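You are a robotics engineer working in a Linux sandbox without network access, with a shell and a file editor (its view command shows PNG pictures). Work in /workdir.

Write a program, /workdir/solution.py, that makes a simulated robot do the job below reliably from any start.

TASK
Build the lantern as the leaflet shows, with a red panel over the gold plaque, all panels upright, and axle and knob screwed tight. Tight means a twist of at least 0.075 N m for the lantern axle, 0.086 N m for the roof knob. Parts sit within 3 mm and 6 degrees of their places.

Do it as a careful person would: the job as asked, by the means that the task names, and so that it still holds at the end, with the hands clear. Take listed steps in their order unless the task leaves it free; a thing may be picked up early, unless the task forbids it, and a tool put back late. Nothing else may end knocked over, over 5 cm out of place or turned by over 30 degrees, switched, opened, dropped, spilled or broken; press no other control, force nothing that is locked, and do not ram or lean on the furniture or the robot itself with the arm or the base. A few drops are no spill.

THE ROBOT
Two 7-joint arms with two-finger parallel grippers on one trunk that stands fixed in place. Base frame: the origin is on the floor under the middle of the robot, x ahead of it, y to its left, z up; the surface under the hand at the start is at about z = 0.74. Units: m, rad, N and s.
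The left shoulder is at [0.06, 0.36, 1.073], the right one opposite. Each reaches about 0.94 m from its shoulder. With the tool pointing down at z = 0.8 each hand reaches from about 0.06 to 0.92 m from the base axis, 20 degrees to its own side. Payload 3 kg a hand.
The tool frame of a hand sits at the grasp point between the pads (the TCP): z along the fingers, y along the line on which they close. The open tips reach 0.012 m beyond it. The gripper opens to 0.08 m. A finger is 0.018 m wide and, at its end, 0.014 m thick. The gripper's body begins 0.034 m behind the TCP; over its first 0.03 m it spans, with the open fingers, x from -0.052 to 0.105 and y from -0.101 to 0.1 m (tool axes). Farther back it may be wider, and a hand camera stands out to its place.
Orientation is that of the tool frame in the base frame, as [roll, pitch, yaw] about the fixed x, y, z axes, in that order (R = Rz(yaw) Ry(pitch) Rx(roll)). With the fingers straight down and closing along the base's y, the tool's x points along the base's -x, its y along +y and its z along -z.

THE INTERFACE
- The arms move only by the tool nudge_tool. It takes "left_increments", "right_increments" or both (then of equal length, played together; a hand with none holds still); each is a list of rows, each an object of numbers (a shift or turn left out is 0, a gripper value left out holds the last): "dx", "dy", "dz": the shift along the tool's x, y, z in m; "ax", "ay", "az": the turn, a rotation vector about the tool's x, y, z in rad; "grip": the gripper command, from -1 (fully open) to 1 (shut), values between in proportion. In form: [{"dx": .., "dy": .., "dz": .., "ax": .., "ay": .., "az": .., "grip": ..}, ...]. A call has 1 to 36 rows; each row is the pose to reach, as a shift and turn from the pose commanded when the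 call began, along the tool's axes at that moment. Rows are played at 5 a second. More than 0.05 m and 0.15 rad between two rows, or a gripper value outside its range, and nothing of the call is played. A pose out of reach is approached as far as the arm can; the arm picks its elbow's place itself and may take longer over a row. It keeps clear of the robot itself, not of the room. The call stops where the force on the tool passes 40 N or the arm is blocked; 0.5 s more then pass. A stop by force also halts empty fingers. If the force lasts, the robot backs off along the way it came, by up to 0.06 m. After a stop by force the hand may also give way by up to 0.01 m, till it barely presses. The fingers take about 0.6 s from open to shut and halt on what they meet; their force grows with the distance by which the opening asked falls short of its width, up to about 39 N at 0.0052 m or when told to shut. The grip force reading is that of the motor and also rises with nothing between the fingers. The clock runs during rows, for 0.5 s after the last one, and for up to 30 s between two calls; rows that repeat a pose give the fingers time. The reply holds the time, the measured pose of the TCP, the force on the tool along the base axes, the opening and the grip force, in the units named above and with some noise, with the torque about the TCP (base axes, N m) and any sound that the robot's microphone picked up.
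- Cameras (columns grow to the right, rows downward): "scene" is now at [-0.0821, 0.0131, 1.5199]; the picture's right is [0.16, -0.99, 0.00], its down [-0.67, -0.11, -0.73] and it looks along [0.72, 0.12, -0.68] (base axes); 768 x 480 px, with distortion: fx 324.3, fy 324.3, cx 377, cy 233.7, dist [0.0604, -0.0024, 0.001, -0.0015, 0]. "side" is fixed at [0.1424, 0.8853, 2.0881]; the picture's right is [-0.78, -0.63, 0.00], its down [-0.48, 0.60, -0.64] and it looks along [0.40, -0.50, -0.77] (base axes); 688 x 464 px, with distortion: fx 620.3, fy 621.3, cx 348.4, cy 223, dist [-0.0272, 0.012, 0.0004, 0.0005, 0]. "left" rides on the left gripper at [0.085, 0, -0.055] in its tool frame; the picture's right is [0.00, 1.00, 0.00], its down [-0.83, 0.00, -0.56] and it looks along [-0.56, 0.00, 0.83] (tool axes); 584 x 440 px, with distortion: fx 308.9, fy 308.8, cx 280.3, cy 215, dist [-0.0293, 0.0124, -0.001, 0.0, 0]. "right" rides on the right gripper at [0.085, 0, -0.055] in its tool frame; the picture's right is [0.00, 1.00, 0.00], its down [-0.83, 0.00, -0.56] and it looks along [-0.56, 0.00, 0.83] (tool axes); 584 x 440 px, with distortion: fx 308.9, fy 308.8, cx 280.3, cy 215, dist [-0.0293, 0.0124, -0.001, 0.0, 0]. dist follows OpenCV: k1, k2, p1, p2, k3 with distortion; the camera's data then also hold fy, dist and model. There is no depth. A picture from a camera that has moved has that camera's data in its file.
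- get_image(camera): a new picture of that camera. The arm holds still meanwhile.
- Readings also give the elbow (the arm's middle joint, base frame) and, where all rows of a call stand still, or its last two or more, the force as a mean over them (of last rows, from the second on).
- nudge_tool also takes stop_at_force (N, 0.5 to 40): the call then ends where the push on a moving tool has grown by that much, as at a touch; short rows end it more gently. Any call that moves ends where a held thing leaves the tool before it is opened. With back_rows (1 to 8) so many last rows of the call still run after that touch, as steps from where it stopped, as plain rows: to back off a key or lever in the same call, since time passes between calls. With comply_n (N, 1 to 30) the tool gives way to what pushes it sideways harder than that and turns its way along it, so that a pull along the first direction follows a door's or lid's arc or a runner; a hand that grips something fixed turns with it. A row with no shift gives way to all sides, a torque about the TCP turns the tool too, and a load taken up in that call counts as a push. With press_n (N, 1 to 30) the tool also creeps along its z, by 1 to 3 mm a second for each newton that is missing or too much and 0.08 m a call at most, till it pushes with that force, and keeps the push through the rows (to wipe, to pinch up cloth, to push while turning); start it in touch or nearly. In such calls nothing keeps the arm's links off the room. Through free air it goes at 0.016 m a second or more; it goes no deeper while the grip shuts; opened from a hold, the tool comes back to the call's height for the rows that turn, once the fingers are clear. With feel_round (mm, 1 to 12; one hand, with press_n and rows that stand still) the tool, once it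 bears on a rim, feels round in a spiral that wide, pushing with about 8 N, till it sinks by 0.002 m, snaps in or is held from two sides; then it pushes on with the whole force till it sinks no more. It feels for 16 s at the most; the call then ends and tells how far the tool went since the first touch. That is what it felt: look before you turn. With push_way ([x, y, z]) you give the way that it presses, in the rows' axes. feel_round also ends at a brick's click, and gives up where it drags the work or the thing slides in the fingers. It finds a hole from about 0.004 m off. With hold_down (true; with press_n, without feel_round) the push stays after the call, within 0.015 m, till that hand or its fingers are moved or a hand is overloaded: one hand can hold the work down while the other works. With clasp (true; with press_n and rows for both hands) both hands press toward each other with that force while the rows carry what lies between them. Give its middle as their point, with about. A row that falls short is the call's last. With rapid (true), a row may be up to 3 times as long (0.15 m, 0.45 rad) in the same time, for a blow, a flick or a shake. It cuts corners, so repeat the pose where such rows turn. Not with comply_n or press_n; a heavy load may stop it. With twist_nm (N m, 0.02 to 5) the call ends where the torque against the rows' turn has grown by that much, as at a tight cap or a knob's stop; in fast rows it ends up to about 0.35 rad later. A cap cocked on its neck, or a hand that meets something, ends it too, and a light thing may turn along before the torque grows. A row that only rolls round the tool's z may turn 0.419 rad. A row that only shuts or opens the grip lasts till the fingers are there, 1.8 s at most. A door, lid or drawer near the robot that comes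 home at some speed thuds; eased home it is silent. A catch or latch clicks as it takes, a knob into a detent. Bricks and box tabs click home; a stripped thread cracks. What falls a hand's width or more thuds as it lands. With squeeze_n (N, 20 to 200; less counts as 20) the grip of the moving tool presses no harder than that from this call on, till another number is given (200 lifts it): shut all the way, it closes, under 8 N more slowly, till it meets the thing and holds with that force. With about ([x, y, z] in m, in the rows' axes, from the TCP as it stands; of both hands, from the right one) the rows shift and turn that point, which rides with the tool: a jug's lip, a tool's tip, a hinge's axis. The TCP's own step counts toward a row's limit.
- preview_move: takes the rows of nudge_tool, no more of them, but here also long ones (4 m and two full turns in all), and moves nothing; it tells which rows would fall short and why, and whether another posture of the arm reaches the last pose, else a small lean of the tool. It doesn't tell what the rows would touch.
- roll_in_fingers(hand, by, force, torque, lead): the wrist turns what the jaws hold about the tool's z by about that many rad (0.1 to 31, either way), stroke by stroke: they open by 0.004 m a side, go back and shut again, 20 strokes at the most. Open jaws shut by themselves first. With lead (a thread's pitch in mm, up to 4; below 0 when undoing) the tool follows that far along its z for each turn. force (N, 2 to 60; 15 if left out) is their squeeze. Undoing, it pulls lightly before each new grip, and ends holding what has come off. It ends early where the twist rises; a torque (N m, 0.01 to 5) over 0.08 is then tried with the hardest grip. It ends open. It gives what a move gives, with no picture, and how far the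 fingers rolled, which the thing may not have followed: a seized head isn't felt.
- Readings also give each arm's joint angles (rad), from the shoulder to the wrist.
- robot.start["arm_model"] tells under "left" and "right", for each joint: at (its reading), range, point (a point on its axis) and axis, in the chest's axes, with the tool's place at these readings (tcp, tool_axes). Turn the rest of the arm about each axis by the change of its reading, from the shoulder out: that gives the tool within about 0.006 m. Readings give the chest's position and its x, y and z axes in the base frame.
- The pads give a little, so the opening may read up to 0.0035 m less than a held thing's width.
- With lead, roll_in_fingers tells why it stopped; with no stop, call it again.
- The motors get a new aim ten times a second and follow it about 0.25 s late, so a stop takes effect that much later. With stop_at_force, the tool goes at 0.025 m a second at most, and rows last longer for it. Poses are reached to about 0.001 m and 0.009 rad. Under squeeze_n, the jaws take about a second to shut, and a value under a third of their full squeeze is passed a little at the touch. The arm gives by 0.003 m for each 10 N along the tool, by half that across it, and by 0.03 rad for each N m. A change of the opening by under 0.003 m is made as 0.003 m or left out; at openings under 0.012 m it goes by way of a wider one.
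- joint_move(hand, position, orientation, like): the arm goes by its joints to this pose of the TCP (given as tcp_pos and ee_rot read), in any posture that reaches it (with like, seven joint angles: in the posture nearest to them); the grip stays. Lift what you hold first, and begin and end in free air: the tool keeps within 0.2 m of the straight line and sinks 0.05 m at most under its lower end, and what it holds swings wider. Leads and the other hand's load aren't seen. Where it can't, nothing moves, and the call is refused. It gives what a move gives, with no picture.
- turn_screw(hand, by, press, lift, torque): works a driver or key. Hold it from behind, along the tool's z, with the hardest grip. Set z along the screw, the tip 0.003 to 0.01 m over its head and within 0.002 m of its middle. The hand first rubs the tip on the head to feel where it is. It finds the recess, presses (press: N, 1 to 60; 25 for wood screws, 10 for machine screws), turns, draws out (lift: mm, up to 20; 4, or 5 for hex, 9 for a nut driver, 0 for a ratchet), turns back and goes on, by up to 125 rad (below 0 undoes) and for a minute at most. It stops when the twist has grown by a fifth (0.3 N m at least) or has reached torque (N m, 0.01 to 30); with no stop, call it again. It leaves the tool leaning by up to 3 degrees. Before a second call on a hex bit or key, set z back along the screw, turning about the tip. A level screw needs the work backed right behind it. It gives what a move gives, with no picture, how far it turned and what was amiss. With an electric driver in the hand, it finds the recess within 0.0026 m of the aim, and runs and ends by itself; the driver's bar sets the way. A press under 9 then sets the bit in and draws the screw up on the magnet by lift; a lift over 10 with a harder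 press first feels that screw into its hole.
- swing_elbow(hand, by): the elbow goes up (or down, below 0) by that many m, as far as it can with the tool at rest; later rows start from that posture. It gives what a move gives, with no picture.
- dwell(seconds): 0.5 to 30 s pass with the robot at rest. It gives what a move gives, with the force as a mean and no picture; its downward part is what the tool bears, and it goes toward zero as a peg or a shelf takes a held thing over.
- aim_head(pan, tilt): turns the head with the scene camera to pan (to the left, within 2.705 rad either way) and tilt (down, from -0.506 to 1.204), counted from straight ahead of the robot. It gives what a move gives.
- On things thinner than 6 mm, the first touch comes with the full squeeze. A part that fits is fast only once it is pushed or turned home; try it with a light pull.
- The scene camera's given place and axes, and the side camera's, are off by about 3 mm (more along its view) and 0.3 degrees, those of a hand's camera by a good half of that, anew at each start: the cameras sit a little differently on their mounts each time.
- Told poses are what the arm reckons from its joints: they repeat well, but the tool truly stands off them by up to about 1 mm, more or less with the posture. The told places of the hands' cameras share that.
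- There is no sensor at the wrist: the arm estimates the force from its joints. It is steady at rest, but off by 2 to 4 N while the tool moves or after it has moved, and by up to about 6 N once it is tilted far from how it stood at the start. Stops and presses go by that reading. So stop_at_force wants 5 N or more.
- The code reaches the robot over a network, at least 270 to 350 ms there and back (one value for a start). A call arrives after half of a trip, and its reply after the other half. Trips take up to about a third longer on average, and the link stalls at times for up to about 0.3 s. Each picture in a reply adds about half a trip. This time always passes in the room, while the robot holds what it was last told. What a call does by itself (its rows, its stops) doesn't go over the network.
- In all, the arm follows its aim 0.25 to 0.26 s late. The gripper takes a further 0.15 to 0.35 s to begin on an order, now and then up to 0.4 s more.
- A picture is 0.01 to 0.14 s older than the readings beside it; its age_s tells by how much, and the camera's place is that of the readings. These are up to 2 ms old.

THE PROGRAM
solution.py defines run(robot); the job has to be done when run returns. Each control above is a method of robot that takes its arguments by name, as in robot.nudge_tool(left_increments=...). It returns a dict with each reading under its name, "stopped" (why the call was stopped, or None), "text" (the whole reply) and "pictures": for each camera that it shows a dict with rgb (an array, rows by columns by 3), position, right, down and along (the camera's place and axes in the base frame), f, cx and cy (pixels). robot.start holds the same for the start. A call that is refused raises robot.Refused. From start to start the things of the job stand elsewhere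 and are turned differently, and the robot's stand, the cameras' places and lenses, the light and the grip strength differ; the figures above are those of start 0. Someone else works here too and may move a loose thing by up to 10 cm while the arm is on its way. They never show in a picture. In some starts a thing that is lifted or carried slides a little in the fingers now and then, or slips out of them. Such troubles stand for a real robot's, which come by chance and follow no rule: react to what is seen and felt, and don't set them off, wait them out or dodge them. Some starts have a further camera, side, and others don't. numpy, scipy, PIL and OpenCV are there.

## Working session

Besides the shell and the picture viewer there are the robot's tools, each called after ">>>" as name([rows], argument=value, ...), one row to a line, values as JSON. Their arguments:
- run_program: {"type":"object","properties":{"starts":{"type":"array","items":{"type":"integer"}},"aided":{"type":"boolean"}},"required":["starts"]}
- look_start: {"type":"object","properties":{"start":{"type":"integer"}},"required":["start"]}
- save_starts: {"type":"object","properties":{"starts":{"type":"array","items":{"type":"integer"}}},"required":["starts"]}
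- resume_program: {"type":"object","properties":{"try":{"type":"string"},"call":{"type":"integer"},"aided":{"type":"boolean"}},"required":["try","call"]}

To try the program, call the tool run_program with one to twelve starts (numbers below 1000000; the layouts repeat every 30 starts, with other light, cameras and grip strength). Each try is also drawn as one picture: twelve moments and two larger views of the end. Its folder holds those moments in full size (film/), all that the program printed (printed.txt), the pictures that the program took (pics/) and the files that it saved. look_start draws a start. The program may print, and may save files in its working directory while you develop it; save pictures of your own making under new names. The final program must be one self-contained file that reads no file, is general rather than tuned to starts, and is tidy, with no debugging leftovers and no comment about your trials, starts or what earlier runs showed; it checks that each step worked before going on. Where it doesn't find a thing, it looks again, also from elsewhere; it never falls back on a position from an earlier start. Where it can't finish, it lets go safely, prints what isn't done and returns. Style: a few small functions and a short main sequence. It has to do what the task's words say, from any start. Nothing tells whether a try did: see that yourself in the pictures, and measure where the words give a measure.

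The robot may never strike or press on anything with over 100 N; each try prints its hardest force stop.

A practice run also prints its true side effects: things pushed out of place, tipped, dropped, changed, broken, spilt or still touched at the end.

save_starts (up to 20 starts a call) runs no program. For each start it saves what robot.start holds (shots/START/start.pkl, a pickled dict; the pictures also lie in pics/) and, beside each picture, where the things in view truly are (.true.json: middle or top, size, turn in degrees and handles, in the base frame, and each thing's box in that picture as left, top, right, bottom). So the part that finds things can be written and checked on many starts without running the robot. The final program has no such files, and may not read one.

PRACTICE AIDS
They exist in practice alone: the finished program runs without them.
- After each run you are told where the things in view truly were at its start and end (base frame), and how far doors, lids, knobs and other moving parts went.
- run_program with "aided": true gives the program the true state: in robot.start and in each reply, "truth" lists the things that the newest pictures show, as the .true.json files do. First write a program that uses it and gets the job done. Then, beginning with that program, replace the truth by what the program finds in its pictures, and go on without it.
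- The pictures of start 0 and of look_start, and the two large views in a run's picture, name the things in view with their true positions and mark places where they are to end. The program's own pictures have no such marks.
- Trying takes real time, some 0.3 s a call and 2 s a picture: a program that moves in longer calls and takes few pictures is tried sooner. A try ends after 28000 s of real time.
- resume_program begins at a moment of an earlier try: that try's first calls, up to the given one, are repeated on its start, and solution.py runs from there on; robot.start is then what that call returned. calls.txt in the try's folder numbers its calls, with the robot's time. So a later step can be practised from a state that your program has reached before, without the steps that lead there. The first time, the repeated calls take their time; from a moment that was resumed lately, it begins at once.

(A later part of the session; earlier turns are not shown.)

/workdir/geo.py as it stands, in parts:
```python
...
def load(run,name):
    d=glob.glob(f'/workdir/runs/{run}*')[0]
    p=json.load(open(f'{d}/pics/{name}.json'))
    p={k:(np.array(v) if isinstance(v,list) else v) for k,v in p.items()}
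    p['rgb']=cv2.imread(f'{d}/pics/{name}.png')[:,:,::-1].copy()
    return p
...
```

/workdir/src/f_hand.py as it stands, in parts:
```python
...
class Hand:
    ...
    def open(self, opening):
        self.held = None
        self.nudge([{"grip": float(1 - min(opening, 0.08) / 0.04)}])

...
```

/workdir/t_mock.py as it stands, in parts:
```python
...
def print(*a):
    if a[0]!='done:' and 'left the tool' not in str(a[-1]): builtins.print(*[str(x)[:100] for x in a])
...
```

```bash
cd /workdir && cat src/i_handle.py src/j_steps.py src/k_main.py
```

```text
# ---------------------------------------------------------------- handling

def take(scene, part, hand, grip):
    """Grips a part; it is seen from above and again between the fingers."""
    scene.busy = part
    rise = (part.pose @ np.vstack(part.bodies))[:, 2].max() + 0.045 - (part.pose @ grip).p[2]
    scene.travel(hand, (part.pose @ grip).shifted(rise * Z), grip.opening)
    see(scene, hand, part, 0.004)
    hand.move((part.pose @ grip).shifted((rise - 0.015) * Z), part.pose @ grip, stop_at_force=10)
    if norm(hand.pose.p - part.pose @ grip.p) > 0.004:
        raise Trouble(f"the fingers met something on their way to the {part.name}")
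    see(scene, hand, part, 0.002)
    hand.settle(part.pose @ grip, 0.0013)
    offset = hand.pose.inverse() @ (part.pose @ grip.p)
    hand.shut(part.squeeze if grip.width < 0.07 else 20)
    if abs(hand.opening - grip.width) > 0.004:
        raise Trouble(f"the fingers missed the {part.name}")
    hand.held, hand.grip, hand.hold = part, grip, grip.inverse().shifted(offset * (1, 0, 1))


def let_go(hand):
    part = hand.held
    part.pose, part.slot, part.fallen = hand.pose @ hand.hold, None, False
    hand.open(hand.grip.opening - 0.002)
    hand.move(hand.within_reach(hand.pose.shifted(0.07 * Z)))


def set_down(scene, hand, place):
    scene.travel(hand, hand.carrying(place.shifted(0.02 * Z)))
    see_held(hand, hand.look())
    hand.move(hand.carrying(place.shifted(0.012 * Z)), hand.carrying(place.shifted(-0.001 * Z)), stop_at_force=6)
    let_go(hand)


def free_spots(scene, part, allowed):
    """For each hand, a few bare spots of the table with room around them."""
    gap, spots = distance_to(relief(scene.others(part)) > 0), []
    allowed = allowed & (gap > 0.045) & (scene.table_edge > 0.055) & (distance_to(~scene.bare) > 0.03)
    for hand in scene.hands:
        reach = norm(GRID[..., :2] - hand.shoulder[:2])
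        cost = norm(GRID[..., :2] - part.pose.p[:2]) + 5 * (0.11 - gap).clip(0) + 3 * (reach - 0.66).clip(0)
        cost += 4 * (0.13 - scene.table_edge).clip(0)
        cost[~allowed | (reach > 0.77)] = np.inf
        for _ in range(6):
            if cost.min() < np.inf:
                spots.append(GRID.reshape(-1, 3)[cost.argmin()] + TABLE * Z)
                cost[norm(GRID[..., :2] - spots[-1][:2]) < 0.08] = np.inf
    return spots


def lay_down(scene, hand):
    """Puts what a hand holds, if anything, on a free spot of the table."""
    for spot in free_spots(scene, hand.held, True) if hand.held else ():
        tool = Pose(spot + 0.01 * Z, down(bearing(spot - hand.shoulder)))
        if hand.stretch(tool) < 0.71:
            scene.travel(hand, tool.shifted((0.025 + hand.held.height) * Z))
            hand.move(tool, stop_at_force=6)
            return let_go(hand)


def is_lying(part):
    return part.pose.R[2, 2] < 0.7


def shift(scene, part, places):
    hand, grip, place = scene.plan(part, places, part.lying_grips if is_lying(part) else part.grips)
    take(scene, part, hand, grip)
    set_down(scene, hand, place)


def same_way_up(part, spots):
    return [Pose(at(spot, part.pose.p[2]), turn(a * Z) @ part.pose.R) for spot in spots for a in ROUND[::2]]


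def drag(scene, thing, points, way):
    """Draws a thing this way over the table, with the shut fingertips on one of these points of its top."""
    room = Room(scene.others(thing))

    def cost(hand, tool):
        poses = [tool.shifted(part * way) for part in (0, 0.25, 0.5, 0.75, 1)]
        return 0.6 * sum(room.cost(hand, pose, 0) for pose in poses) + 3 * abs(hand.twist(poses[0]) - hand.twist(poses[-1]))
    options = [(hand, Pose(point + (0.012 * np.cos(lean) + 0.009 * abs(np.sin(lean))) * Z, down(yaw, lean)))
               for point in points for hand in scene.hands for yaw in ROUND for lean in (0, 0.3, -0.3, 0.55, 0.8)]
    hand, touch = min(options, key=lambda option: cost(*option))
    if cost(hand, touch) == np.inf:
        raise OutOfReach(f"no hand gets at the {thing.name}")
    scene.travel(hand, touch.shifted(0.015 * Z), 0)
    if not hand.move(touch.shifted(-0.012 * Z), stop_at_force=6):
        raise Trouble(f"the fingers missed the {thing.name}")
    pressed = Pose(at(touch.p, hand.pose.p[2] - (0.002 if thing.width else 0.004)), touch.R)
    hand.move(pressed, pressed.shifted(way), pressed.shifted(way + 0.008 * Z), pressed.shifted(way + 0.035 * Z), pace=0.014)
    scene.put(thing, thing.pose.shifted(way))


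def draw_free(scene, part):
    """Draws a lying part a short way, to where the fingers get round it."""
    room, points = Room(scene.others(part)), part.pose @ part.points
    grips = [grip for grip in part.lying_grips if (part.pose @ grip).R[2, 2] < -0.9]
    rise = (part.points.max(0) / abs(part.pose.R[2]).clip(0.001))[:2].min()

    def blocked(way):
        under = cells(points + way)
        return np.mean((room.heights[under] > points[:, 2] + 0.002) | (scene.table_edge[under] == 0))

    def handy(way):
        return any(room.cost(hand, (part.pose @ grip).shifted(way + 0.001 * Z), grip.opening + 0.016) < 15 for hand in scene.hands for grip in grips)
    for way in (length * heading(a) for length in (0.03, 0.05, 0.08, 0.11, 0.15, 0.2) for a in ROUND):
        if max(blocked(k * way) for k in np.linspace(0.1, 1, 10)) <= blocked(0 * Z) + 0.01 and handy(way):
            with suppress(OutOfReach):
                drag(scene, part, [part.pose @ (k * part.middle) + rise * Z for k in (1, 0.6, 1.4, 0.3, 1.7)], way)
                return locate(scene, part, [])
    raise OutOfReach(f"no hand gets at the {part.name}")


def hand_over(scene, giver):
    """Holds a part that is gripped across upright before the robot, where the other hand takes it by its top."""
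    part, taker = giver.held, next(hand for hand in scene.hands if hand is not giver)
    lean = giver.grip.R[2, 0] * PI / 2
    offer = Pose((0.6, 0.08 * giver.side, 0.98), down(giver.side * lean, lean))
    back = Pose(-0.08 * Z)
    scene.travel(giver, Room(scene.others()).raised(giver, [offer, offer @ back])[0])
    part.pose, room = giver.pose @ giver.hold, Room([giver])

    def best_grip():
        return min(part.grips, key=lambda grip: room.cost(taker, part.pose @ grip, grip.opening))
    scene.travel(taker, (part.pose @ best_grip()).shifted(0.06 * Z), best_grip().opening)
    part.pose, _ = fit_any_way([clear_view(scene, taker, part)], part, [part.pose], flips=[0])
    take(scene, part, taker, best_grip())
    giver.open(giver.grip.opening)
    giver.move(giver.pose @ back)
    scene.carry(taker, taker.pose.shifted(-0.08 * giver.side * Y))


def take_for(scene, part, places):
    """Gets a part by its top into a hand that can take it to one of these places; gives the hand and that place."""
    for drags_left in (3, 2, 1, 0):
        try:
            if not scene.holder(part):
                hand, grip, _ = scene.plan(part, [], part.lying_grips) if is_lying(part) else scene.plan(part, places, part.grips)
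                take(scene, part, hand, grip)
        except OutOfReach:
            if not (drags_left and is_lying(part)):
                raise
            draw_free(scene, part)
    if scene.holder(part).grip not in part.grips:
        hand_over(scene, scene.holder(part))
    hand, room = scene.holder(part), Room(scene.others())

    def cost(place):
        tool = hand.carrying(place)
        return room.cost(hand, tool, hand.grip.opening) + 0.15 * abs(hand.twist(tool) - hand.twist(hand.pose))
    return hand, min(places, key=cost)


def line_up(scene, hand, seat, entry, hover, marks):
    """Brings the held part over its seat on the base, to just above entry, where it meets the lantern."""
    def at_height(z):
        return hand.carrying(scene.base.pose @ Pose(at(seat.p, z), seat.R))
    scene.travel(hand, at_height(entry + hover))
    for _ in range(3):
        view = hand.look()
        see_held(hand, view)
        if marks:
            see_lantern(scene, hand, view, marks, at(seat.p, entry))
        if norm((at_height(entry + hover).p - hand.pose.p)[:2]) < 0.004:
            break
        hand.move(at_height(entry + hover))
    hand.settle(at_height(entry + 0.004), 0.0007, hand.hold.p)


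def lower(hand, depth, slack=0.0025):
    """Lowers the held part till its foot is this high over the table; where it catches, it feels for the way in."""
    def left_to_go():
        return (hand.pose @ hand.hold).p[2] - TABLE - depth
    for _ in range(6):
        before = left_to_go()
        hand.move(hand.pose.shifted(-(before + 0.001) * Z), stop_at_force=8)
        if slack < left_to_go() > before - 0.002:
            hand.nudge([{}], press_n=10, feel_round=4, push_way=(-Z @ hand.pose.R).tolist())
        if left_to_go() < slack:
            return
    raise Trouble(f"the {hand.held.name} doesn't go in")


def check_seated(scene, hand, part):
    height = None if "panel" in part.name else height_over_seat(scene, [clear_view(scene, hand, part)], part, 0.1)
    if height is None or abs(height) > 0.005:
        height = height_over_seat(scene, views_round(scene, hand, part), part, 0.1)
    if height is None or abs(height) > 0.005:
        raise Trouble(f"the {part.name} isn't seen in its place")


def mount(scene, part, seats, marks, entry, hover, depth):
    """Brings a part to one of its seats: lined up by the marks at hover over entry, and let go at depth."""
    if part.seat:
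        return
    hand, place = take_for(scene, part, [scene.base.pose @ Pose(at(seat.p, depth), seat.R) for seat in seats])
    seat = min(seats, key=lambda seat: abs(wrap((scene.base.pose @ seat).yaw - place.yaw)))
    line_up(scene, hand, seat, entry, hover, marks)
    lower(hand, depth)
    let_go(hand)
    part.seat, part.pose = seat, scene.base.pose @ seat
    if not part.threaded:
        check_seated(scene, hand, part)


def roll(scene, hand, part, by):
    """Turns a part on its thread with the hardest grip; tells how far the fingers went and if the twist ended it."""
    yaw = bearing(part.pose.p - hand.shoulder) - hand.side * PI / 4
    hand.travel(Pose(part.pose @ part.grips[0].p, down(yaw)), 0, part.width + 0.016)
    try:
        reply = hand.read(scene.robot.roll_in_fingers(hand=hand.name, by=by, force=60, torque=0.2, lead=1000 * LEAD))
    except scene.robot.Refused:
        hand.read(scene.robot.dwell(seconds=1))
        return 0, False
    return reply["fingers rolled"], "twist" in (reply["stopped"] or "")


def screw(scene, part):
    """Rolls a part down its thread till, on its seat, it takes the full twist or the hardest grip turns it no deeper."""
    hand, heights, rolled, firm = scene.nearest_hand(part), [], 0, False
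    for _ in range(10):
        heights.append(height_over_seat(scene, views_round(scene, hand, part), part))
        if heights[-1] is None:
            raise Trouble(f"the {part.name} isn't seen on its thread")
        if len(heights) > 2 and max(heights[-2:]) < 0.0025 and (firm or heights[-2] - heights[-1] < LEAD * (rolled / (2 * PI) - 1)):
            return
        rolled, firm = roll(scene, hand, part, 16 if heights[-1] > 0.001 else 11)
    raise Trouble(f"the {part.name} doesn't get tight")


# ---------------------------------------------------------------- the steps

def on_axis(z, yaws=ROUND):
    return [standing((0, 0, z), yaw) for yaw in yaws]


def working_spot(scene):
    """Where the base should stand for both hands to reach all round it, with a clear way there."""
    here = scene.base.pose.p
    reach = np.max([norm(GRID[..., :2] - hand.shoulder[:2]) for hand in scene.hands], 0)
    if reach[cells(here[None])] < 0.695:
        return here
    gap = distance_to(relief([thing for thing in scene.others(scene.base) if thing.name in ("block", "comb", "roof")]) > 0)
    spots = GRID.reshape(-1, 3)
    narrowest = np.min([gap[cells(here + part * (spots - here))] for part in np.linspace(0.15, 1, 12)], 0).reshape(gap.shape)
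    cost = (norm(GRID[..., :2] - here[:2]) + 8 * (reach - 0.675).clip(0) + 6 * (0.135 - gap).clip(0)
            + 40 * (0.115 - narrowest).clip(0) + 40 * (0.1 - scene.table_edge).clip(0))
    return at(spots[cost.argmin()], TABLE)


def see_knob(scene):
    knob = scene.busy = scene.things["knob"]
    knob.pose, share = fit_knob(look_over(scene, knob, [(0.16, 0.4), (0.25, 0.2)]), knob, knob.pose @ (0, 0, 0.014))
    if share < 0.4:
        raise Trouble("the knob isn't seen where it was")


def stand_up(scene, knob, spots):
    """Turns the lying knob nearly upright, in a grip that leans one way at first and the other way after."""
    grips = [Grip((-0.004, 0, 0.013), down(yaw, lean), knob.width) for yaw, lean in ((PI, 1.03), (0, -0.73))]
    places = [standing(spot + 0.0025 * Z, yaw) @ Pose((0, 0, 0), turn(0.19 * Y)) for spot in spots for yaw in ROUND[::2]]
    try:
        hand, grip, place = scene.plan(knob, places, grips)
    except OutOfReach:
        room = Room(scene.others(knob))
        ways = [(hand, grip) for hand in scene.hands for grip in grips if any(room.cost(hand, place @ grip, 0.043) < 6 for place in places)]
        handy = [pose for pose in same_way_up(knob, spots) if any(room.cost(hand, pose @ grip, 0.043) < 4 for hand, grip in ways)]
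        return shift(scene, knob, handy)
    take(scene, knob, hand, grip)
    set_down(scene, hand, place)


def ready_knob(scene, off_way):
    """Has the knob stand upright, this far off the lantern's way."""
    knob = scene.things["knob"]
    for hand in scene.hands:
        lay_down(scene, hand)
    for _ in range(7):
        see_knob(scene)
        spots = free_spots(scene, knob, off_way > 0.24)
        if is_lying(knob):
            try:
                stand_up(scene, knob, spots)
            except OutOfReach:
                draw_free(scene, knob)
        elif off_way[cells(knob.pose.p[None])] < 0.22:
            shift(scene, knob, same_way_up(knob, spots))
        else:
            return
    raise Trouble("the knob doesn't stand up")


def bring_base_near(scene):
    for hand in scene.hands:
        lay_down(scene, hand)
    for slides in range(3):
        here, goal = scene.base.pose.p, working_spot(scene)
        off_way = distance_to_way(here, goal)

        def in_the_way(part):
            return off_way[cells(part.pose.p[None])] < min(0.155, norm((part.pose.p - here)[:2]) - 0.005)
        for part in filter(in_the_way, map(scene.things.get, ("drum", "lamp"))):
            shift(scene, part, same_way_up(part, free_spots(scene, part, off_way > 0.19)))
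        if slides == 0 or in_the_way(scene.things["knob"]):
            try:
                ready_knob(scene, off_way)
            except OutOfReach:
                if in_the_way(scene.things["knob"]):
                    raise
        if norm((goal - here)[:2]) < 0.015:
            return
        scene.busy = None
        drag(scene, scene.base, [at(here + 0.05 * unit(goal - here), TABLE + 0.022)], at(goal - here, 0))
        survey(scene)


def fit_axle(scene, axle):
    mount(scene, axle, on_axis(0.022), base_shape, entry=0.038, hover=0.012, depth=0.024)
    screw(scene, axle)
    scene.plaque_known = False  # the base may have turned with the axle


def thread_on(scene, part, z, hover):
    """Threads a part on the axle as far as the gripper can go, and lets it slide home."""
    marks = group((base_shape, Pose((0, 0, 0))), (partial(tip_shape, low=0.06), Pose(0.022 * Z)))
    mount(scene, part, on_axis(z), marks, AXLE_TOP, hover, depth=AXLE_TOP - 0.026 - part.grips[0].p[2])


def set_post(scene, post, socket):
    seats = [standing(at(SOCKET * heading(SIXTHS[socket]), 0.01), SIXTHS[socket] + a) for a in SIXTHS[::2]]
    mount(scene, post, seats, base_shape, entry=0.022, hover=0.012, depth=0.01)


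def set_panel(scene, panel, side):
    angle = SIXTHS[side] + PI / 6
    middle = at(SOCKET * 0.866 * heading(angle), 0.023)
    posts = [(post_shape, post.seat) for post in scene.parts("post") if post.seat and norm((post.seat.p - middle)[:2]) < 0.05]
    mount(scene, panel, [standing(middle, angle + a) for a in (PI / 2, -PI / 2)], group((base_shape, Pose((0, 0, 0))), *posts),
          entry=0.149, hover=0.02, depth=AXLE_TOP - 0.027 - 0.113)


def put_roof(scene, roof):
    """The roof hides the lantern, so the hand that will bring it looks there first."""
    seats = on_axis(0.1395, SIXTHS)
    if not roof.seat and not scene.holder(roof):
        hand, grip, place = scene.plan(roof, [scene.base.pose @ seat for seat in seats], roof.grips)
        scene.travel(hand, (place @ grip).shifted(0.06 * Z), 0.05)
        marks = group((partial(tip_shape, low=0.12), Pose(0.022 * Z)), *[(post_shape, post.seat) for post in scene.parts("post")])
        see_lantern(scene, hand, hand.look(), marks, AXLE_TOP * Z)
        take(scene, roof, hand, grip)
    mount(scene, roof, seats, None, AXLE_TOP, hover=0.015, depth=0.1395)


def screw_knob(scene, knob):
    if not knob.seat and not any(hand.held and hand.grip in knob.grips for hand in scene.hands):
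        ready_knob(scene, 0.05 + distance_to_way(scene.base.pose.p, scene.base.pose.p))
    marks = group((roof_shape, scene.things["roof"].seat), (partial(tip_shape, low=0.174), Pose(0.022 * Z)))
    mount(scene, knob, on_axis(0.194), marks, AXLE_TOP, hover=0.025, depth=0.202)
    screw(scene, knob)


# ---------------------------------------------------------------- the job

def free_hands(scene):
    """Notes what has slipped out of the fingers, and takes the empty hands off whatever they were about."""
    for hand in scene.hands:
        if hand.held:
            hand.read(scene.robot.dwell(seconds=2))
        if not hand.held or hand.opening < hand.grip.width / 2:
            hand.open(hand.opening + 0.015)
            hand.move(hand.within_reach(hand.pose.shifted(0.05 * Z)))
            scene.cross(hand, hand.aside)
            hand.ease()


def recover(scene):
    """Looks at the table anew and finds the part that was being handled, which may be on its seat after all."""
    free_hands(scene)
    part = scene.busy
    if not part or scene.holder(part):
        return survey(scene)
    seat, part.seat, part.fallen = part.seat, None, True
    locate(scene, part, survey(scene, all_round=True))
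    if seat and norm(part.pose @ part.middle - scene.base.pose @ seat @ part.middle) < (0.015 if part.threaded else 0.004):
        part.seat, part.pose = seat, scene.base.pose @ seat


def attempt(scene, kind, step):
    """Does a step, with the nearest free part of this kind if it takes one; after trouble it looks and tries again."""
    parts = [part for part in scene.parts(kind) if not part.seat] if kind else []
    parts = sorted(parts, key=lambda part: part.pose.p[0])[:1]
    scene.busy = parts[0] if parts else None
    for tries in range(TRIES):
        try:
            if tries:
                recover(scene)
            return step(scene, *parts)
        except Trouble as trouble:
            print("trouble:", trouble)
    raise Trouble(f"no success in {TRIES} tries")


def finish(scene):
    for hand in scene.hands:
        lay_down(scene, hand)
        scene.cross(hand, hand.aside)


TRIES = 6
STEPS = [("finding the parts", None, survey), ("bringing the base within reach", None, bring_base_near),
         ("axle", "axle", fit_axle), ("finding the plaque", None, survey),
         ("lamp", "lamp", partial(thread_on, z=0.024, hover=0.04)), ("drum", "drum", partial(thread_on, z=0.064, hover=0.03)),
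         *[(f"post in socket {k + 1}", "post", partial(set_post, socket=k)) for k in range(6)],
         *[(f"red panel on side {k + 1}", "red", partial(set_panel, side=k)) for k in (0, 2, 4)],
         *[(f"yellow panel on side {k + 1}", "yellow", partial(set_panel, side=k)) for k in (1, 3, 5)],
         ("roof", "roof", put_roof), ("knob", "knob", screw_knob)]


def run(robot):
    scene = Scene(robot)
    for done, (name, kind, step) in enumerate(STEPS):
        try:
            attempt(scene, kind, step)
        except (Trouble, robot.Refused) as trouble:
            print(f"Stopped: {trouble}. Not done:", ", ".join(name for name, _, _ in STEPS[done:]))
            break
        print("done:", name)
    try:
        finish(scene)
    except (Trouble, robot.Refused) as trouble:
        print("The hands aren't clear:", trouble)
```

```bash
cd /workdir && cat src/z_dev.py build.py t_mock.py ed.py
```

```text
# dev logging (written to log.txt, never part of the final build)
import sys, time, pickle, traceback, builtins
np.set_printoptions(precision=4, suppress=True, linewidth=200)
_log = open('log.txt', 'w'); _n = [0, 0.0]; _truth = {}
def L(*a): builtins.print(f'[{_n[0]} {_n[1]:.0f}s]', *a, file=_log, flush=True)
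def print(*a):
    L('PRINT', *a)
    if not str(a[0]).startswith('done'): builtins.print(f'[{_n[0]} {_n[1]:.0f}s]', *[str(x)[:110] for x in a])
class Spy:
    def __init__(s, r): s.r = r; s.start = r.start; s.Refused = r.Refused
    def __getattr__(s, k):
        def f(**kw):
            _n[0] += 1
            try: rep = getattr(s.r, k)(**kw)
            except s.Refused as e: L(k, 'REFUSED', e); raise
            _n[1] = rep.get('time', _n[1])
            for t in rep.get('truth', []) or []: _truth[(t['name'], _n[0], tuple(t['centre']))] = t
            if k == 'get_image': L('pic', kw['camera']); return rep
            h = kw.get('hand') or ('left' if 'left_increments' in kw else 'right')
            rows = kw.get(h + '_increments', [])
            o = {a: b for a, b in kw.items() if 'increments' not in a and a not in ('hand', 'push_way')}
            ex = [l[:110] for l in rep['text'].split('\n') if l and not l.startswith(('left_', 'right_', 'time', 'chest', 'head', 'stopped')) and 'joints allow' not in l and 'stops so far' not in l]
            if k[:4] == 'roll': L(list(rep)[-8:], rep.get('fingers rolled'))
            L(k[:5], h[0], len(rows), o or '', rep[h + '_tcp_pos'], 'F', rep[h + '_ft_force'], 'o', rep[h + '_opening'], rep[h + '_finger_force'], (rep['stopped'] or '')[:120], *ex)
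            return rep
        return f
def _wrapfit(name):
    f = globals()[name]
    def g(views, shape, pose, *a, **k):
        r = f(views, shape, pose, *a, **k)
        if name == 'best_fit':
            nm = getattr(shape, '__name__', None) or getattr(getattr(shape, 'func', None), '__name__', '')
            L('  fit', sys._getframe(1).f_code.co_name, nm, r[0].p, 'd', ((r[0].p - pose.p) * 1e3).round(1), (rotvec(r[0].R @ pose.R.T) * 1e3).round(), f'share {r[1]:.2f}')
        else: L('  knob', r[0].p, r[0].R[:, 2].round(2), f'share {r[1]:.2f}')
        return r
    globals()[name] = g
_wrapfit('best_fit'); _wrapfit('fit_knob')
_search = Map.search
def _s(self, probes, yaws, allowed=1):
    r = _search(self, probes, yaws, allowed); L('  search', [k for k, v in LOOKS.items() if v[0] is probes], r[0].p, f'yaw {r[0].yaw:.2f} score {r[1]:.2f}'); return r
Map.search = _s
_plan = Scene.plan
def _p(self, part, places, grips):
    t = time.time(); h, g, p = _plan(self, part, places, grips); room = Room(self.others(part)); w = g.opening
    L('  plan', part.name, h.name, g.p, g.width, 'twists %.2f %.2f' % (h.twist(part.pose @ g), h.twist(p @ g)), 'stretch %.3f %.3f' % (h.stretch(part.pose @ g), h.stretch(p @ g)), 'cost %.1f %.1f' % (room.cost(h, part.pose @ g, w), room.cost(h, p @ g, w)), 'lean %.2f' % np.arccos(-(part.pose @ g).R[2, 2].clip(-1, 1)), p.p, f'{time.time() - t:.1f}s')
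    return h, g, p
Scene.plan = _p
def _trace(name):
    f = globals()[name]
    def g(*a, **k):
        L('>', name, *[x.name for x in a if hasattr(x, 'name')]); r = f(*a, **k)
        if name == 'locate': L('  located', a[1].pose @ a[1].middle, a[1].pose.R[2].round(2), 'axis', a[1].pose.R[:, 2].round(2))
        if name in ('hunt', 'fit_any_way'): P = r if name == 'hunt' else r[0]; L('  ' + name, P @ a[2 if name == 'hunt' else 1].middle, P.R[:, 2].round(2), '' if name == 'hunt' else round(r[1], 2))
        return r
    globals()[name] = g
for _x in 'locate hunt fit_any_way hand_over draw_free recover lay_down survey take screw stand_up drag'.split(): _trace(_x)
_attempt = attempt; _k = [0]
def _pp(P): return P and (P.p, P.R)
def attempt(scene, kind, step):
    st = dict(k=_k[0], n=_n[0], things={k: (_pp(t.pose), t.slot, _pp(t.seat)) for k, t in scene.things.items()}, err=[h.camera_error for h in scene.hands], plaque=scene.plaque_known,
              more={k: (t.play, t.fallen) for k, t in scene.things.items()}, easy=[h.easy_posture for h in scene.hands],
              edge=None if scene.bare is None else np.packbits(scene.table_edge > 0), bare=None if scene.bare is None else np.packbits(scene.bare))
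    pickle.dump(st, open(f'state_{_n[0]:04d}.pkl', 'wb')); _k[0] += 1
    return _attempt(scene, kind, step)
DROPS = {}; ONLY = None; _dice = [None]
_follow = Hand.follow
def _f(self, way, goal, **o):
    key = self.held and next((k for k in DROPS if k in self.held.name and DROPS[k] > 0), None)
    if key and len(way) > 12 and sys._getframe(3).f_code.co_name != 'x' and _dice[0].random() < 0.8:
        DROPS[key] -= 1; i = int(len(way) * _dice[0].uniform(0.05, 0.9)); way = [self.within_reach(p) for p in way]
        self.move(self.pose.shifted(0.025 * Z), *way[:i + 1], **o); held, self.held = self.held, None
        builtins.print(f'[{_n[0]}] DROP', held.name, (self.pose @ self.hold).p.round(3)); L('DROP', held.name)
        self.move(*way[i + 1:i + 5], opening=self.opening + 0.012, **o); self.shut(); self.held = held
        raise Trouble('injected drop')
    return _follow(self, way, goal, **o)
Hand.follow = _f
_run = run; RESUME = None
def run(robot):
    global STEPS, Scene
    _dice[0] = np.random.default_rng(int(abs(robot.start['pictures']['scene']['f'] if 'scene' in robot.start['pictures'] else 1) * 1000))
    if RESUME:
        st = pickle.loads(RESUME); _n[0] = st['n']; _k[0] = st['k']; STEPS = STEPS[st['k']:]
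        class R2:
            start = dict(robot.start, pictures={h: robot.get_image(camera=h)['pictures'][h] for h in ('left', 'right')})
        sc = Scene(R2); spy = Spy(robot); sc.robot = spy; sc.plaque_known = st['plaque']; _n[0] += 2
        for h, e, a in zip(sc.hands, st['err'], st['easy']): h.camera_error = e; h.robot = spy; h.easy_posture = a
        for k, (p, slot, seat) in st['things'].items(): t = sc.things[k]; t.pose = p and Pose(*p); t.slot = slot; t.seat = seat and Pose(*seat); t.play, t.fallen = st['more'][k]
        un = lambda b: np.unpackbits(b)[:GRID[..., 0].size].reshape(GRID.shape[:2]) > 0
        top = un(st['edge']); sc.table_edge = distance_to(~top) + .01 * top; sc.bare = un(st['bare']); Scene = lambda r: sc
    if ONLY: STEPS = [s for s in STEPS if __import__('re').search(ONLY, s[0])]
    try: _run(Spy(robot))
    except Exception: L(traceback.format_exc()); raise
    finally: builtins.print('end at call', _n[0], 'time', _n[1])
# build.py [dev [RUN CALL] [NAME=VALUE ...]]
import glob,sys
s=''.join(open(f).read() for f in sorted(glob.glob('/workdir/src/[a-y]_*.py')))
a=[x for x in sys.argv if '=' not in x]
if 'dev' in a: s+='\n\n'+open('/workdir/src/z_dev.py').read()+''.join(x+'\n' for x in sys.argv if '=' in x)
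if len(a)>3: s+=f"RESUME = {open(glob.glob(f'/workdir/runs/{a[2]}*/state_{int(a[3]):04d}.pkl')[0],'rb').read()!r}\n"
open('/workdir/solution.py','w').write(s); compile(s,'s','exec'); print(len(s.split('\n')),'lines')
# kinematic mock: catches python errors and counts rows.  t_mock.py DROP_RATE N...
import sys; RATE=float(sys.argv.pop(1))
src=open('t_plan.py').read().split("def P(")[0]; exec(src)
import inspect, builtins, collections
MOST=99; TRUE={}; STAT=collections.Counter()
def where(): return [f.function for f in inspect.stack()[3:9]]
class Mock:
    class Refused(Exception): pass
    def __init__(s,n):
        s.start=pickle.load(open(f'shots/{n}/start.pkl','rb')); s.r=dict(s.start); s.t=0; s.n=0; s.pics=0; s.dice=np.random.default_rng(n)
        s.mount={h:s.pose(h).inverse()@View(s.start['pictures'][h]).camera for h in('left','right')}
    def pose(s,h): return Pose(s.r[h+'_tcp_pos'],Rotation.from_euler('xyz',s.r[h+'_ee_rot']).as_matrix())
    def get_image(s,camera):
        p=dict(s.start['pictures'][camera]); s.pics+=1
        if camera in s.mount: c=s.pose(camera)@s.mount[camera]; p.update(position=c.p,right=c.R[:,0],down=c.R[:,1],along=c.R[:,2])
        return dict(s.r,pictures={camera:p})
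    def dwell(s,seconds): s.t+=seconds; return dict(s.r,stopped=None)
    def nudge_tool(s,**k):
        h='left' if 'left_increments' in k else 'right'; rows=k[h+'_increments']; P0=last=s.pose(h); assert 1<=len(rows)<=36; s.n+=1
        H=[x for x in SC.hands if x.name==h][0]; O=[x for x in SC.hands if x is not H][0]; w=H.side*H.angles[6]; dist=0; said=set(); st=inspect.stack(); fn=[f.function for f in st]
        hts=relief([t for t in SC.others(SC.busy) if t.name!='leaflet']); s.r['stopped']=None
        def say(k,*a):
            if k not in said: said.add(k); builtins.print('  ',k,h,*a,fn[3:9])
        for r in rows:
            P=P0@Pose([r.get(a,0) for a in('dx','dy','dz')],turn([r.get(a,0) for a in('ax','ay','az')]))
            assert norm(P.p-last.p)<=.05 and norm(rotvec(P.R@last.R.T))<=.15,(norm(P.p-last.p),norm(rotvec(P.R@last.R.T))); dist+=norm(P.p-last.p); last=P; w=H.twist(P,w)
            if abs(w+H.side*PI/4)>2.86: say('wrist out',round(w,2))
            if H.stretch(P)>.7194 and 'look_over' not in fn: say('stretched',P.p)
            if 'grip' in r: s.r[h+'_opening']=(1-r['grip'])*.04
            pts=H.body(P,s.r[h+'_opening'])
            if (pts[:,2]<hts[cells(pts)]-.002).any() and 'drag' not in fn: say('hits',P.p,[t.name for t in SC.others(SC.busy) if (pts[:,2]<relief([t])[cells(pts)]-.002).any()])
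            gap=norm(pts[:,None]-O.body(O.pose,O.opening)).min()
            if gap<.012: say('hands meet',P.p,round(gap,3))
            if H.held and 'carry' in fn and s.dice.random()<RATE/25*.3**STAT[H.held.name] and STAT['drops']<MOST and not (H.held.name in('roof','lamp')):
                part=H.held; STAT[part.name]+=1; STAT['drops']+=1; gapm=distance_to(relief(SC.others(part))>0)
                for _ in range(1000):
                    mid=at(P.p+s.dice.normal(0,.06,3),TABLE); R=turn(s.dice.uniform(0,7)*Z)@turn(PI/2*X)@turn((s.dice.uniform(0,7) if 'panel' not in part.name else 0)*Z)
                    T=at_rest(part,Pose(mid,R)@Pose(-part.middle)); c=cells(T@part.points)
                    if gapm[c].min()>0 and SC.table_edge[c].min()>0: break
                TRUE[part.name]=T; s.r[h+'_opening']=0; s.r['stopped']='the held thing left the tool'; builtins.print('  drop',part.name,mid.round(2)); break
        s.t+=.9+(dist/.025 if 'stop_at_force' in k else len(rows)/5)
        if st[3].function=='take' and st[2].function=='shut': s.r[h+'_opening']=st[3].frame.f_locals['grip'].width
        s.r[h+'_tcp_pos']=P.p; s.r[h+'_ee_rot']=Rotation.from_matrix(P.R).as_euler('xyz'); s.r[h+'_joint angles']=[0]*6+[w*H.side]
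        if st[3].function=='drag' and 'stop_at_force' in k: s.r['stopped']='changed by'; s.r[h+'_tcp_pos']=P.p+.012*Z; STAT['drags']+=1
        return dict(s.r)
    def roll_in_fingers(s,**k): s.t+=k['by']*4; return dict(s.r,**{'fingers rolled':k['by']})
def best_fit(views,shape,pose,*a,**k):
    fit(views,shape,pose,*a,reaches=(2,)); return pose,.8
def fit_knob(views,knob,middle): return (Pose(at(knob.pose.p,TABLE+.0122),turn(bearing(knob.pose.R[:,2])*Z)@LYING) if knob.pose.R[2,2]<.7 else standing(at(middle,TABLE))),.8
def fit_any_way(views,part,poses,flips=0): return poses[0],.8
def hunt(views,clues,part,places):
    if part.name in TRUE: part.pose=TRUE.pop(part.name)
    return part.pose
def survey(scene,all_round=False):
    for hand,spot in sorted(zip(scene.hands,LOOKOUTS[0]),key=lambda m:abs(m[0].pose.p[1])-abs(m[1][1])): scene.cross(hand,hand.within_reach(Pose((*spot,1.12),down(0,.35))),None if hand.held else .08)
    return [h.look() for h in scene.hands]
STEPS=[(a,b,survey if 'finding' in a else c) for a,b,c in STEPS]
_S=Scene
def print(*a):
    if a[0]!='done:' and 'left the tool' not in str(a[-1]): builtins.print(*[str(x)[:100] for x in a])
for n in map(int,sys.argv[1:]):
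    Scene=_S; SC=setup(n); m=Mock(n); SC.robot=m; STAT.clear()
    for h in SC.hands: h.robot=m
    Scene=lambda r:SC
    t=time.time(); run(m); print(n,'calls',m.n,'pics',m.pics,'sim time',round(m.t),'cpu',round(time.time()-t),'drops',STAT['drops'],'drags',STAT['drags'])
def sub(f,a,b,n=1):
    f='/workdir/src/'+f if '/' not in f else f
    s=open(f).read(); assert a in s,(f,a); open(f,'w').write(s.replace(a,b,n))
def cut(f,a,b,new):
    f='/workdir/src/'+f if '/' not in f else f
    s=open(f).read(); i=s.index(a); j=s.index(b,i) if b else len(s); open(f,'w').write(s[:i]+new+s[j:])
```

```bash
cd /workdir && ls runs | tail -8; cat lg.py; for r in 027_start70 027_start71 027_start72 027_start73; do echo == $r; cat runs/$r/printed.txt | cut -c1-200; done
```

```text
025_start66
025_start68
025_start69
026_start60
027_start70
027_start71
027_start72
027_start73
import sys,glob,re
# lg.py RUN first last [regex]
f=glob.glob(f'/workdir/runs/{sys.argv[1]}*/log.txt')[0]; a,b=int(sys.argv[2]),int(sys.argv[3]); n=0
for l in open(f):
    m=re.match(r'\[(\d+) ',l); n=int(m.group(1)) if m else n
    if a<=n<=b and (len(sys.argv)<5 or re.search(sys.argv[4],l)) and ' pic ' not in l:
        l=re.sub(r'stopped in row (\d+) \(\w+ hand\): the force on the tool changed by as much.*',r'TOUCH\1',l.rstrip())
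        l=re.sub(r' +',' ',l).replace('[ ','[').replace(' ]',']').replace("'",'').replace('stop_at_force','sf').replace('_shape','').replace('fit_standing','st').replace(', ',' ')
        l=re.sub(r'(?<![\d.])0\.(?=\d)','.',l); l=re.sub(r'(?<=\d)\.(?!\d)','',l).replace('-0 ','0 ').replace('-0]','0]')
        print(l[:210])
== 027_start70
[44 108s] trouble: the left hand doesn't reach [0.54 0.63 0.81]
[102] DROP post 1 [0.698 0.094 0.793]
[104 273s] trouble: injected drop
[154] DROP post 1 [0.601 0.    0.957]
[156 406s] trouble: injected drop
[219] DROP red panel 1 [ 0.608 -0.18   0.807]
[221 565s] trouble: injected drop
end at call 278 time 709.3
== 027_start71
[56] DROP post 3 [0.665 0.263 0.916]
[58 138s] trouble: injected drop
[93] DROP post 3 [0.64  0.028 0.871]
[95 240s] trouble: injected drop
[123 313s] trouble: the left hand doesn't reach [0.79 0.1  0.88]
[154 400s] trouble: the left hand stopped in row 2 (left hand): the arm was blocked (hand on something outside); the commanded pos
[180 466s] trouble: the left hand doesn't reach [0.79 0.1  0.88]
[207 537s] trouble: the left hand doesn't reach [0.79 0.1  0.88]
[207 537s] Stopped: no success in 6 tries. Not done: post in socket 1, post in socket 2, red panel on side 1
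end at call 209 time 544.3
== 027_start72
[59] DROP post 2 [0.55  0.162 0.838]
[61 135s] trouble: injected drop
[106] DROP post 2 [0.626 0.085 0.974]
[108 279s] trouble: injected drop
[112 288s] trouble: the left hand doesn't reach [0.42 0.5  1.12]
[115 291s] trouble: the left hand doesn't reach [0.42 0.5  1.12]
[118 295s] trouble: the left hand doesn't reach [0.42 0.5  1.12]
[121 298s] trouble: the left hand doesn't reach [0.42 0.5  1.12]
[121 298s] Stopped: no success in 6 tries. Not done: post in socket 2, red panel on side 1
[122 300s] The hands aren't clear: the left hand doesn't reach [0.42 0.5  1.12]
end at call 122 time 299.7
== 027_start73
[49] DROP post 3 [0.556 0.429 0.917]
[51 132s] trouble: injected drop
[78 195s] trouble: no hand gets at the post 3
[106 277s] trouble: no hand gets at the post 3
[143 395s] trouble: the post 3 can't be found
[169 465s] trouble: no hand gets at the post 3
[205 583s] trouble: the post 3 can't be found
[205 583s] Stopped: no success in 6 tries. Not done: post in socket 1, post in socket 2, red panel on side 1
end at call 207 time 598.8
```

```bash
cd /workdir && cat t_plan.py t8.py; python - <<'E'
import pickle
s=pickle.load(open('shots/0/start.pkl','rb'))
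print(s['arm_model']['left'])
E
```

```text
exec(open('t_search.py').read().split("if __name__")[0])
class Fake:
    def __init__(s,n): s.start=pickle.load(open(f'shots/{n}/start.pkl','rb'))
def setup(n):
    sc=Scene(Fake(n)); ch=Map(views_start(n)); find_table(sc,ch); T=truth(n); th=sc.things
    tp=lambda t:standing(at(t['centre'],TABLE),np.radians(t['yaw']))
    b=tp(T('base')[0]); sc.put(sc.base,Pose(b@(0,.004,0),b.R)); th['roof'].pose=tp(T('lantern roof')[0])
    y=np.radians(T('post')[0]['yaw']); sc.put(th['block'],standing(at(np.mean([t['centre'] for t in T('post')],0)-.0325*heading(y+PI/2),TABLE),y))
    sc.put(th['comb'],standing(at(np.mean([t['centre'] for t in T('silk')],0),TABLE),np.radians(T('silk')[0]['yaw'])))
    for k in('drum','leaflet','lamp','knob'):
        allowed=(sc.table_edge>0)&(relief(sc.others())==0)
        if k in('drum','lamp') and T(k): th[k].pose=tp(T(k)[0]); continue
        P,score=ch.search(*LOOKS[k][:2],allowed); th[k].pose=P
        if score<LOOKS[k][2]: print(n,'weak',k,round(score,2),P.p)
    th['knob'].pose=Pose(th['knob'].pose.p+.0122*Z,turn(n*Z)@LYING)
    return sc
def P(sc,part,places,grips=None):
    try: h,g,p=sc.plan(part,places,grips)
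    except Trouble: return f' {part.name}:FAIL',None
    r=Room(sc.others(part)); w=part.width+.018; c=max(r.cost(h,part.pose@g,w),r.cost(h,p@g,w)); lean=np.arccos(-(part.pose@g).R[2,2].clip(-1,1))
    return (f' {part.name}:{h.name[0]}{c:.0f}'+(f'/{lean:.1f}' if lean>.05 else '') if c>LIM or lean>.05 else ''),p
LIM=4
ims=[]
for n in (map(int,sys.argv[1:]) if sys.argv[1:] else range(30)):
    t=time.time(); sc=setup(n); th=sc.things; here=sc.base.pose.p; goal=working_spot(sc); line=f'{n} move {norm((goal-here)[:2]):.2f} reach {max(norm((goal-h.shoulder)[:2]) for h in sc.hands):.3f}'
    def pic():
        im=np.dstack([(sc.table_edge>0)*90+sc.bare*60]*3).astype(np.uint8); h=relief(sc.others()); im[h>0]=np.c_[(h[h>0]-.74)*1200,255-(h[h>0]-.74)*1200,0*h[h>0]+80].clip(0,255); return im
    im0=pic()
    if norm((goal-here)[:2])>.015:
        off=distance_to_way(here,goal)
        for k in('drum','lamp','knob'):
            part=th[k]
            if off[cells(part.pose.p[None])]<.155:
                l,p=P(sc,part,same_way_up(part,free_spots(sc,part,off>.19)),top_grips(part)); line+=' park '+k[0]+l
                if p: part.pose=p
        sc.put(sc.base,Pose(goal,sc.base.pose.R))
    im=pic(); im[im0[...,2]==80]//=2; im[(im0[...,2]==80)]+=np.uint8([0,0,120]); ims.append(cv2.putText(im[20:200,30:-30][::-1,::-1].copy(),str(n),(3,18),0,.6,(255,255,255),2))
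    def do(part,seats,final=None):
        global line
        l,p=P(sc,part,[sc.base.pose@s for s in seats]); line+=l; seat=sc.base.pose.inverse()@p if p else seats[0]
        part.slot=None; part.seat=Pose(at(seat.p,final),seat.R) if final else seat; part.pose=sc.base.pose@part.seat
    do(th['axle'],on_axis(.022))
    for k,z in(('lamp',.022),('drum',.063)): do(th[k],on_axis(AXLE_TOP-.026-th[k].grips[0].p[2]),z)
    for a in SIXTHS: do(next_of(sc,'post'),[standing(at(SOCKET*heading(a),.01),a+b) for b in SIXTHS[::2]])
    for c,ks in(('red',(0,2,4)),('yellow',(1,3,5))):
        for k in ks:
            a=SIXTHS[k]+PI/6; do(next_of(sc,c),[standing(at(SOCKET*.866*heading(a),AXLE_TOP-.14),a+b) for b in(PI/2,-PI/2)],.023)
    do(th['roof'],on_axis(.1395,SIXTHS))
    knob=th['knob']; spots=free_spots(sc,knob); grips=[Pose((-0.004, 0, 0.013), down(yaw, lean)) for yaw, lean in ((PI, 1.03), (0, -0.73))]
    l,p=P(sc,knob,[standing(spot+0.0025*Z,yaw)@Pose((0,0,0),turn(0.19*Y)) for spot in spots for yaw in ROUND[::2]],grips); line+=l
    knob.pose=standing(spots[0]); do(knob,on_axis(.1945))
    print(line.replace(' panel ',''),f'{time.time()-t:.0f}s',flush=True)
sheet(ims,5)
# t8.py KIND N...: one forced drop in the step of this kind, with the earlier parts seated
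import sys,warnings; warnings.simplefilter('ignore'); KIND=sys.argv[1]; NS=list(map(int,sys.argv[2:])); sys.argv=[0,'0']
exec(open('t_mock.py').read())
def forward(sc,k):
    th=sc.things; here=sc.base.pose.p; goal=working_spot(sc); off=distance_to_way(here,goal)
    for p in map(th.get,('drum','lamp','knob')):
        if off[cells(p.pose.p[None])]<(.22 if p.name=='knob' else .155): p.pose=standing(free_spots(sc,p,off>(.24 if p.name=='knob' else .19))[0])
    th['knob'].pose=standing(at(th['knob'].pose.p,TABLE)); sc.put(sc.base,Pose(goal,sc.base.pose.R))
    for name,kind,step in STEPS[:k]:
        if not kind: continue
        p=sorted([p for p in sc.parts(kind) if not p.seat],key=lambda p:p.pose.p[0])[0]; kw=getattr(step,'keywords',{})
        if kind=='post': p.seat=standing(at(SOCKET*heading(SIXTHS[kw['socket']]),.01),SIXTHS[kw['socket']])
        elif 'side' in kw: a=SIXTHS[kw['side']]+PI/6; p.seat=standing(at(SOCKET*.866*heading(a),.023),a+PI/2)
        else: p.seat=standing((0,0,dict(axle=.022,lamp=.024,drum=.064,roof=.1395)[kind]))
        p.slot=None; p.pose=sc.base.pose@p.seat
def pic(sc,part):
    im=np.dstack([(sc.table_edge>0)*90+sc.bare*60]*3).astype(np.uint8); h=relief(sc.others(part)); im[h>0]=np.c_[(h[h>0]-.74)*1200,255-(h[h>0]-.74)*1200,0*h[h>0]+80].clip(0,255)
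    im[relief([part])>0]=(0,0,255); im[cells(part.pose.p[None])]=255; return cv2.resize(im[20:200,30:-30][::-1,::-1].copy(),None,fx=1.5,fy=1.5,interpolation=0)
ims=[]; bad=0; drags=0; _print=print
for n in NS:
    Scene=_S; SC=setup(n%30); m=Mock(n%30); m.dice=np.random.default_rng(n); SC.robot=m; STAT.clear(); RATE=2; TRIES=2
    for h in SC.hands: h.robot=m
    ks=[i for i,s in enumerate(STEPS) if s[1] and re.match(KIND,s[1])]; k=ks[m.dice.integers(len(ks))]; forward(SC,k)
    import io,contextlib; buf=io.StringIO(); ok=True; MOST=1
    with contextlib.redirect_stdout(buf):
        try: attempt(SC,*STEPS[k][1:])
        except Trouble: ok=False
    out=[l for l in buf.getvalue().split('\n') if l and not l.startswith('  drop')]; drags+=STAT['drags']
    if not ok or out:
        builtins.print(n,STEPS[k][0],'ok' if ok else 'FAIL','drags',STAT['drags'],(SC.busy.pose@SC.busy.middle).round(2),*[o[:130] for o in out[:1]])
    if not ok: bad+=1; ims.append(cv2.putText(pic(SC,SC.busy),str(n),(3,18),0,.6,(255,255,255),2))
builtins.print(KIND,'fails',bad,'of',len(NS),'drags',drags)
if ims: sheet(ims,3,f'tmp/f_{KIND[:3]}.png')
{'at': [-0.96447, -0.3564, 0.00192, 2.51799, 0.00157, 0.97948, -0.96342], 'range': [[-2.86234, 2.86234], [-1.72788, 1.72788], [-2.86234, 2.86234], [0.10472, 3.03687], [-2.86234, 2.86234], [-0.57596, 3.12414], [-3.64774, 2.07694]], 'point': [[0.06, 0.36, 0.0], [0.06, 0.36, 0.0], [-0.0028, 0.2694, 0.2961], [0.0413, 0.3328, 0.3249], [0.2497, 0.6323, 0.1796], [0.2497, 0.6323, 0.1796], [0.3, 0.7046, 0.0726]], 'axis': [[0.0, 0.0, -1.0], [-0.8217, 0.5699, 0.0], [0.1989, 0.2868, -0.9371], [-0.8207, 0.5713, 0.0007], [-0.4742, -0.6818, 0.557], [-0.8212, 0.5706, -0.0006], [-0.0008, -0.0001, 1.0]], 'slides': [False, False, False, False, False, False, False], 'tcp': [0.3001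, 0.7046, -0.0274], 'tool_axes': [[-1.0, -0.0001, -0.0008], [-0.0001, 1.0, 0.0001], [0.0008, 0.0001, -1.0]]}
```

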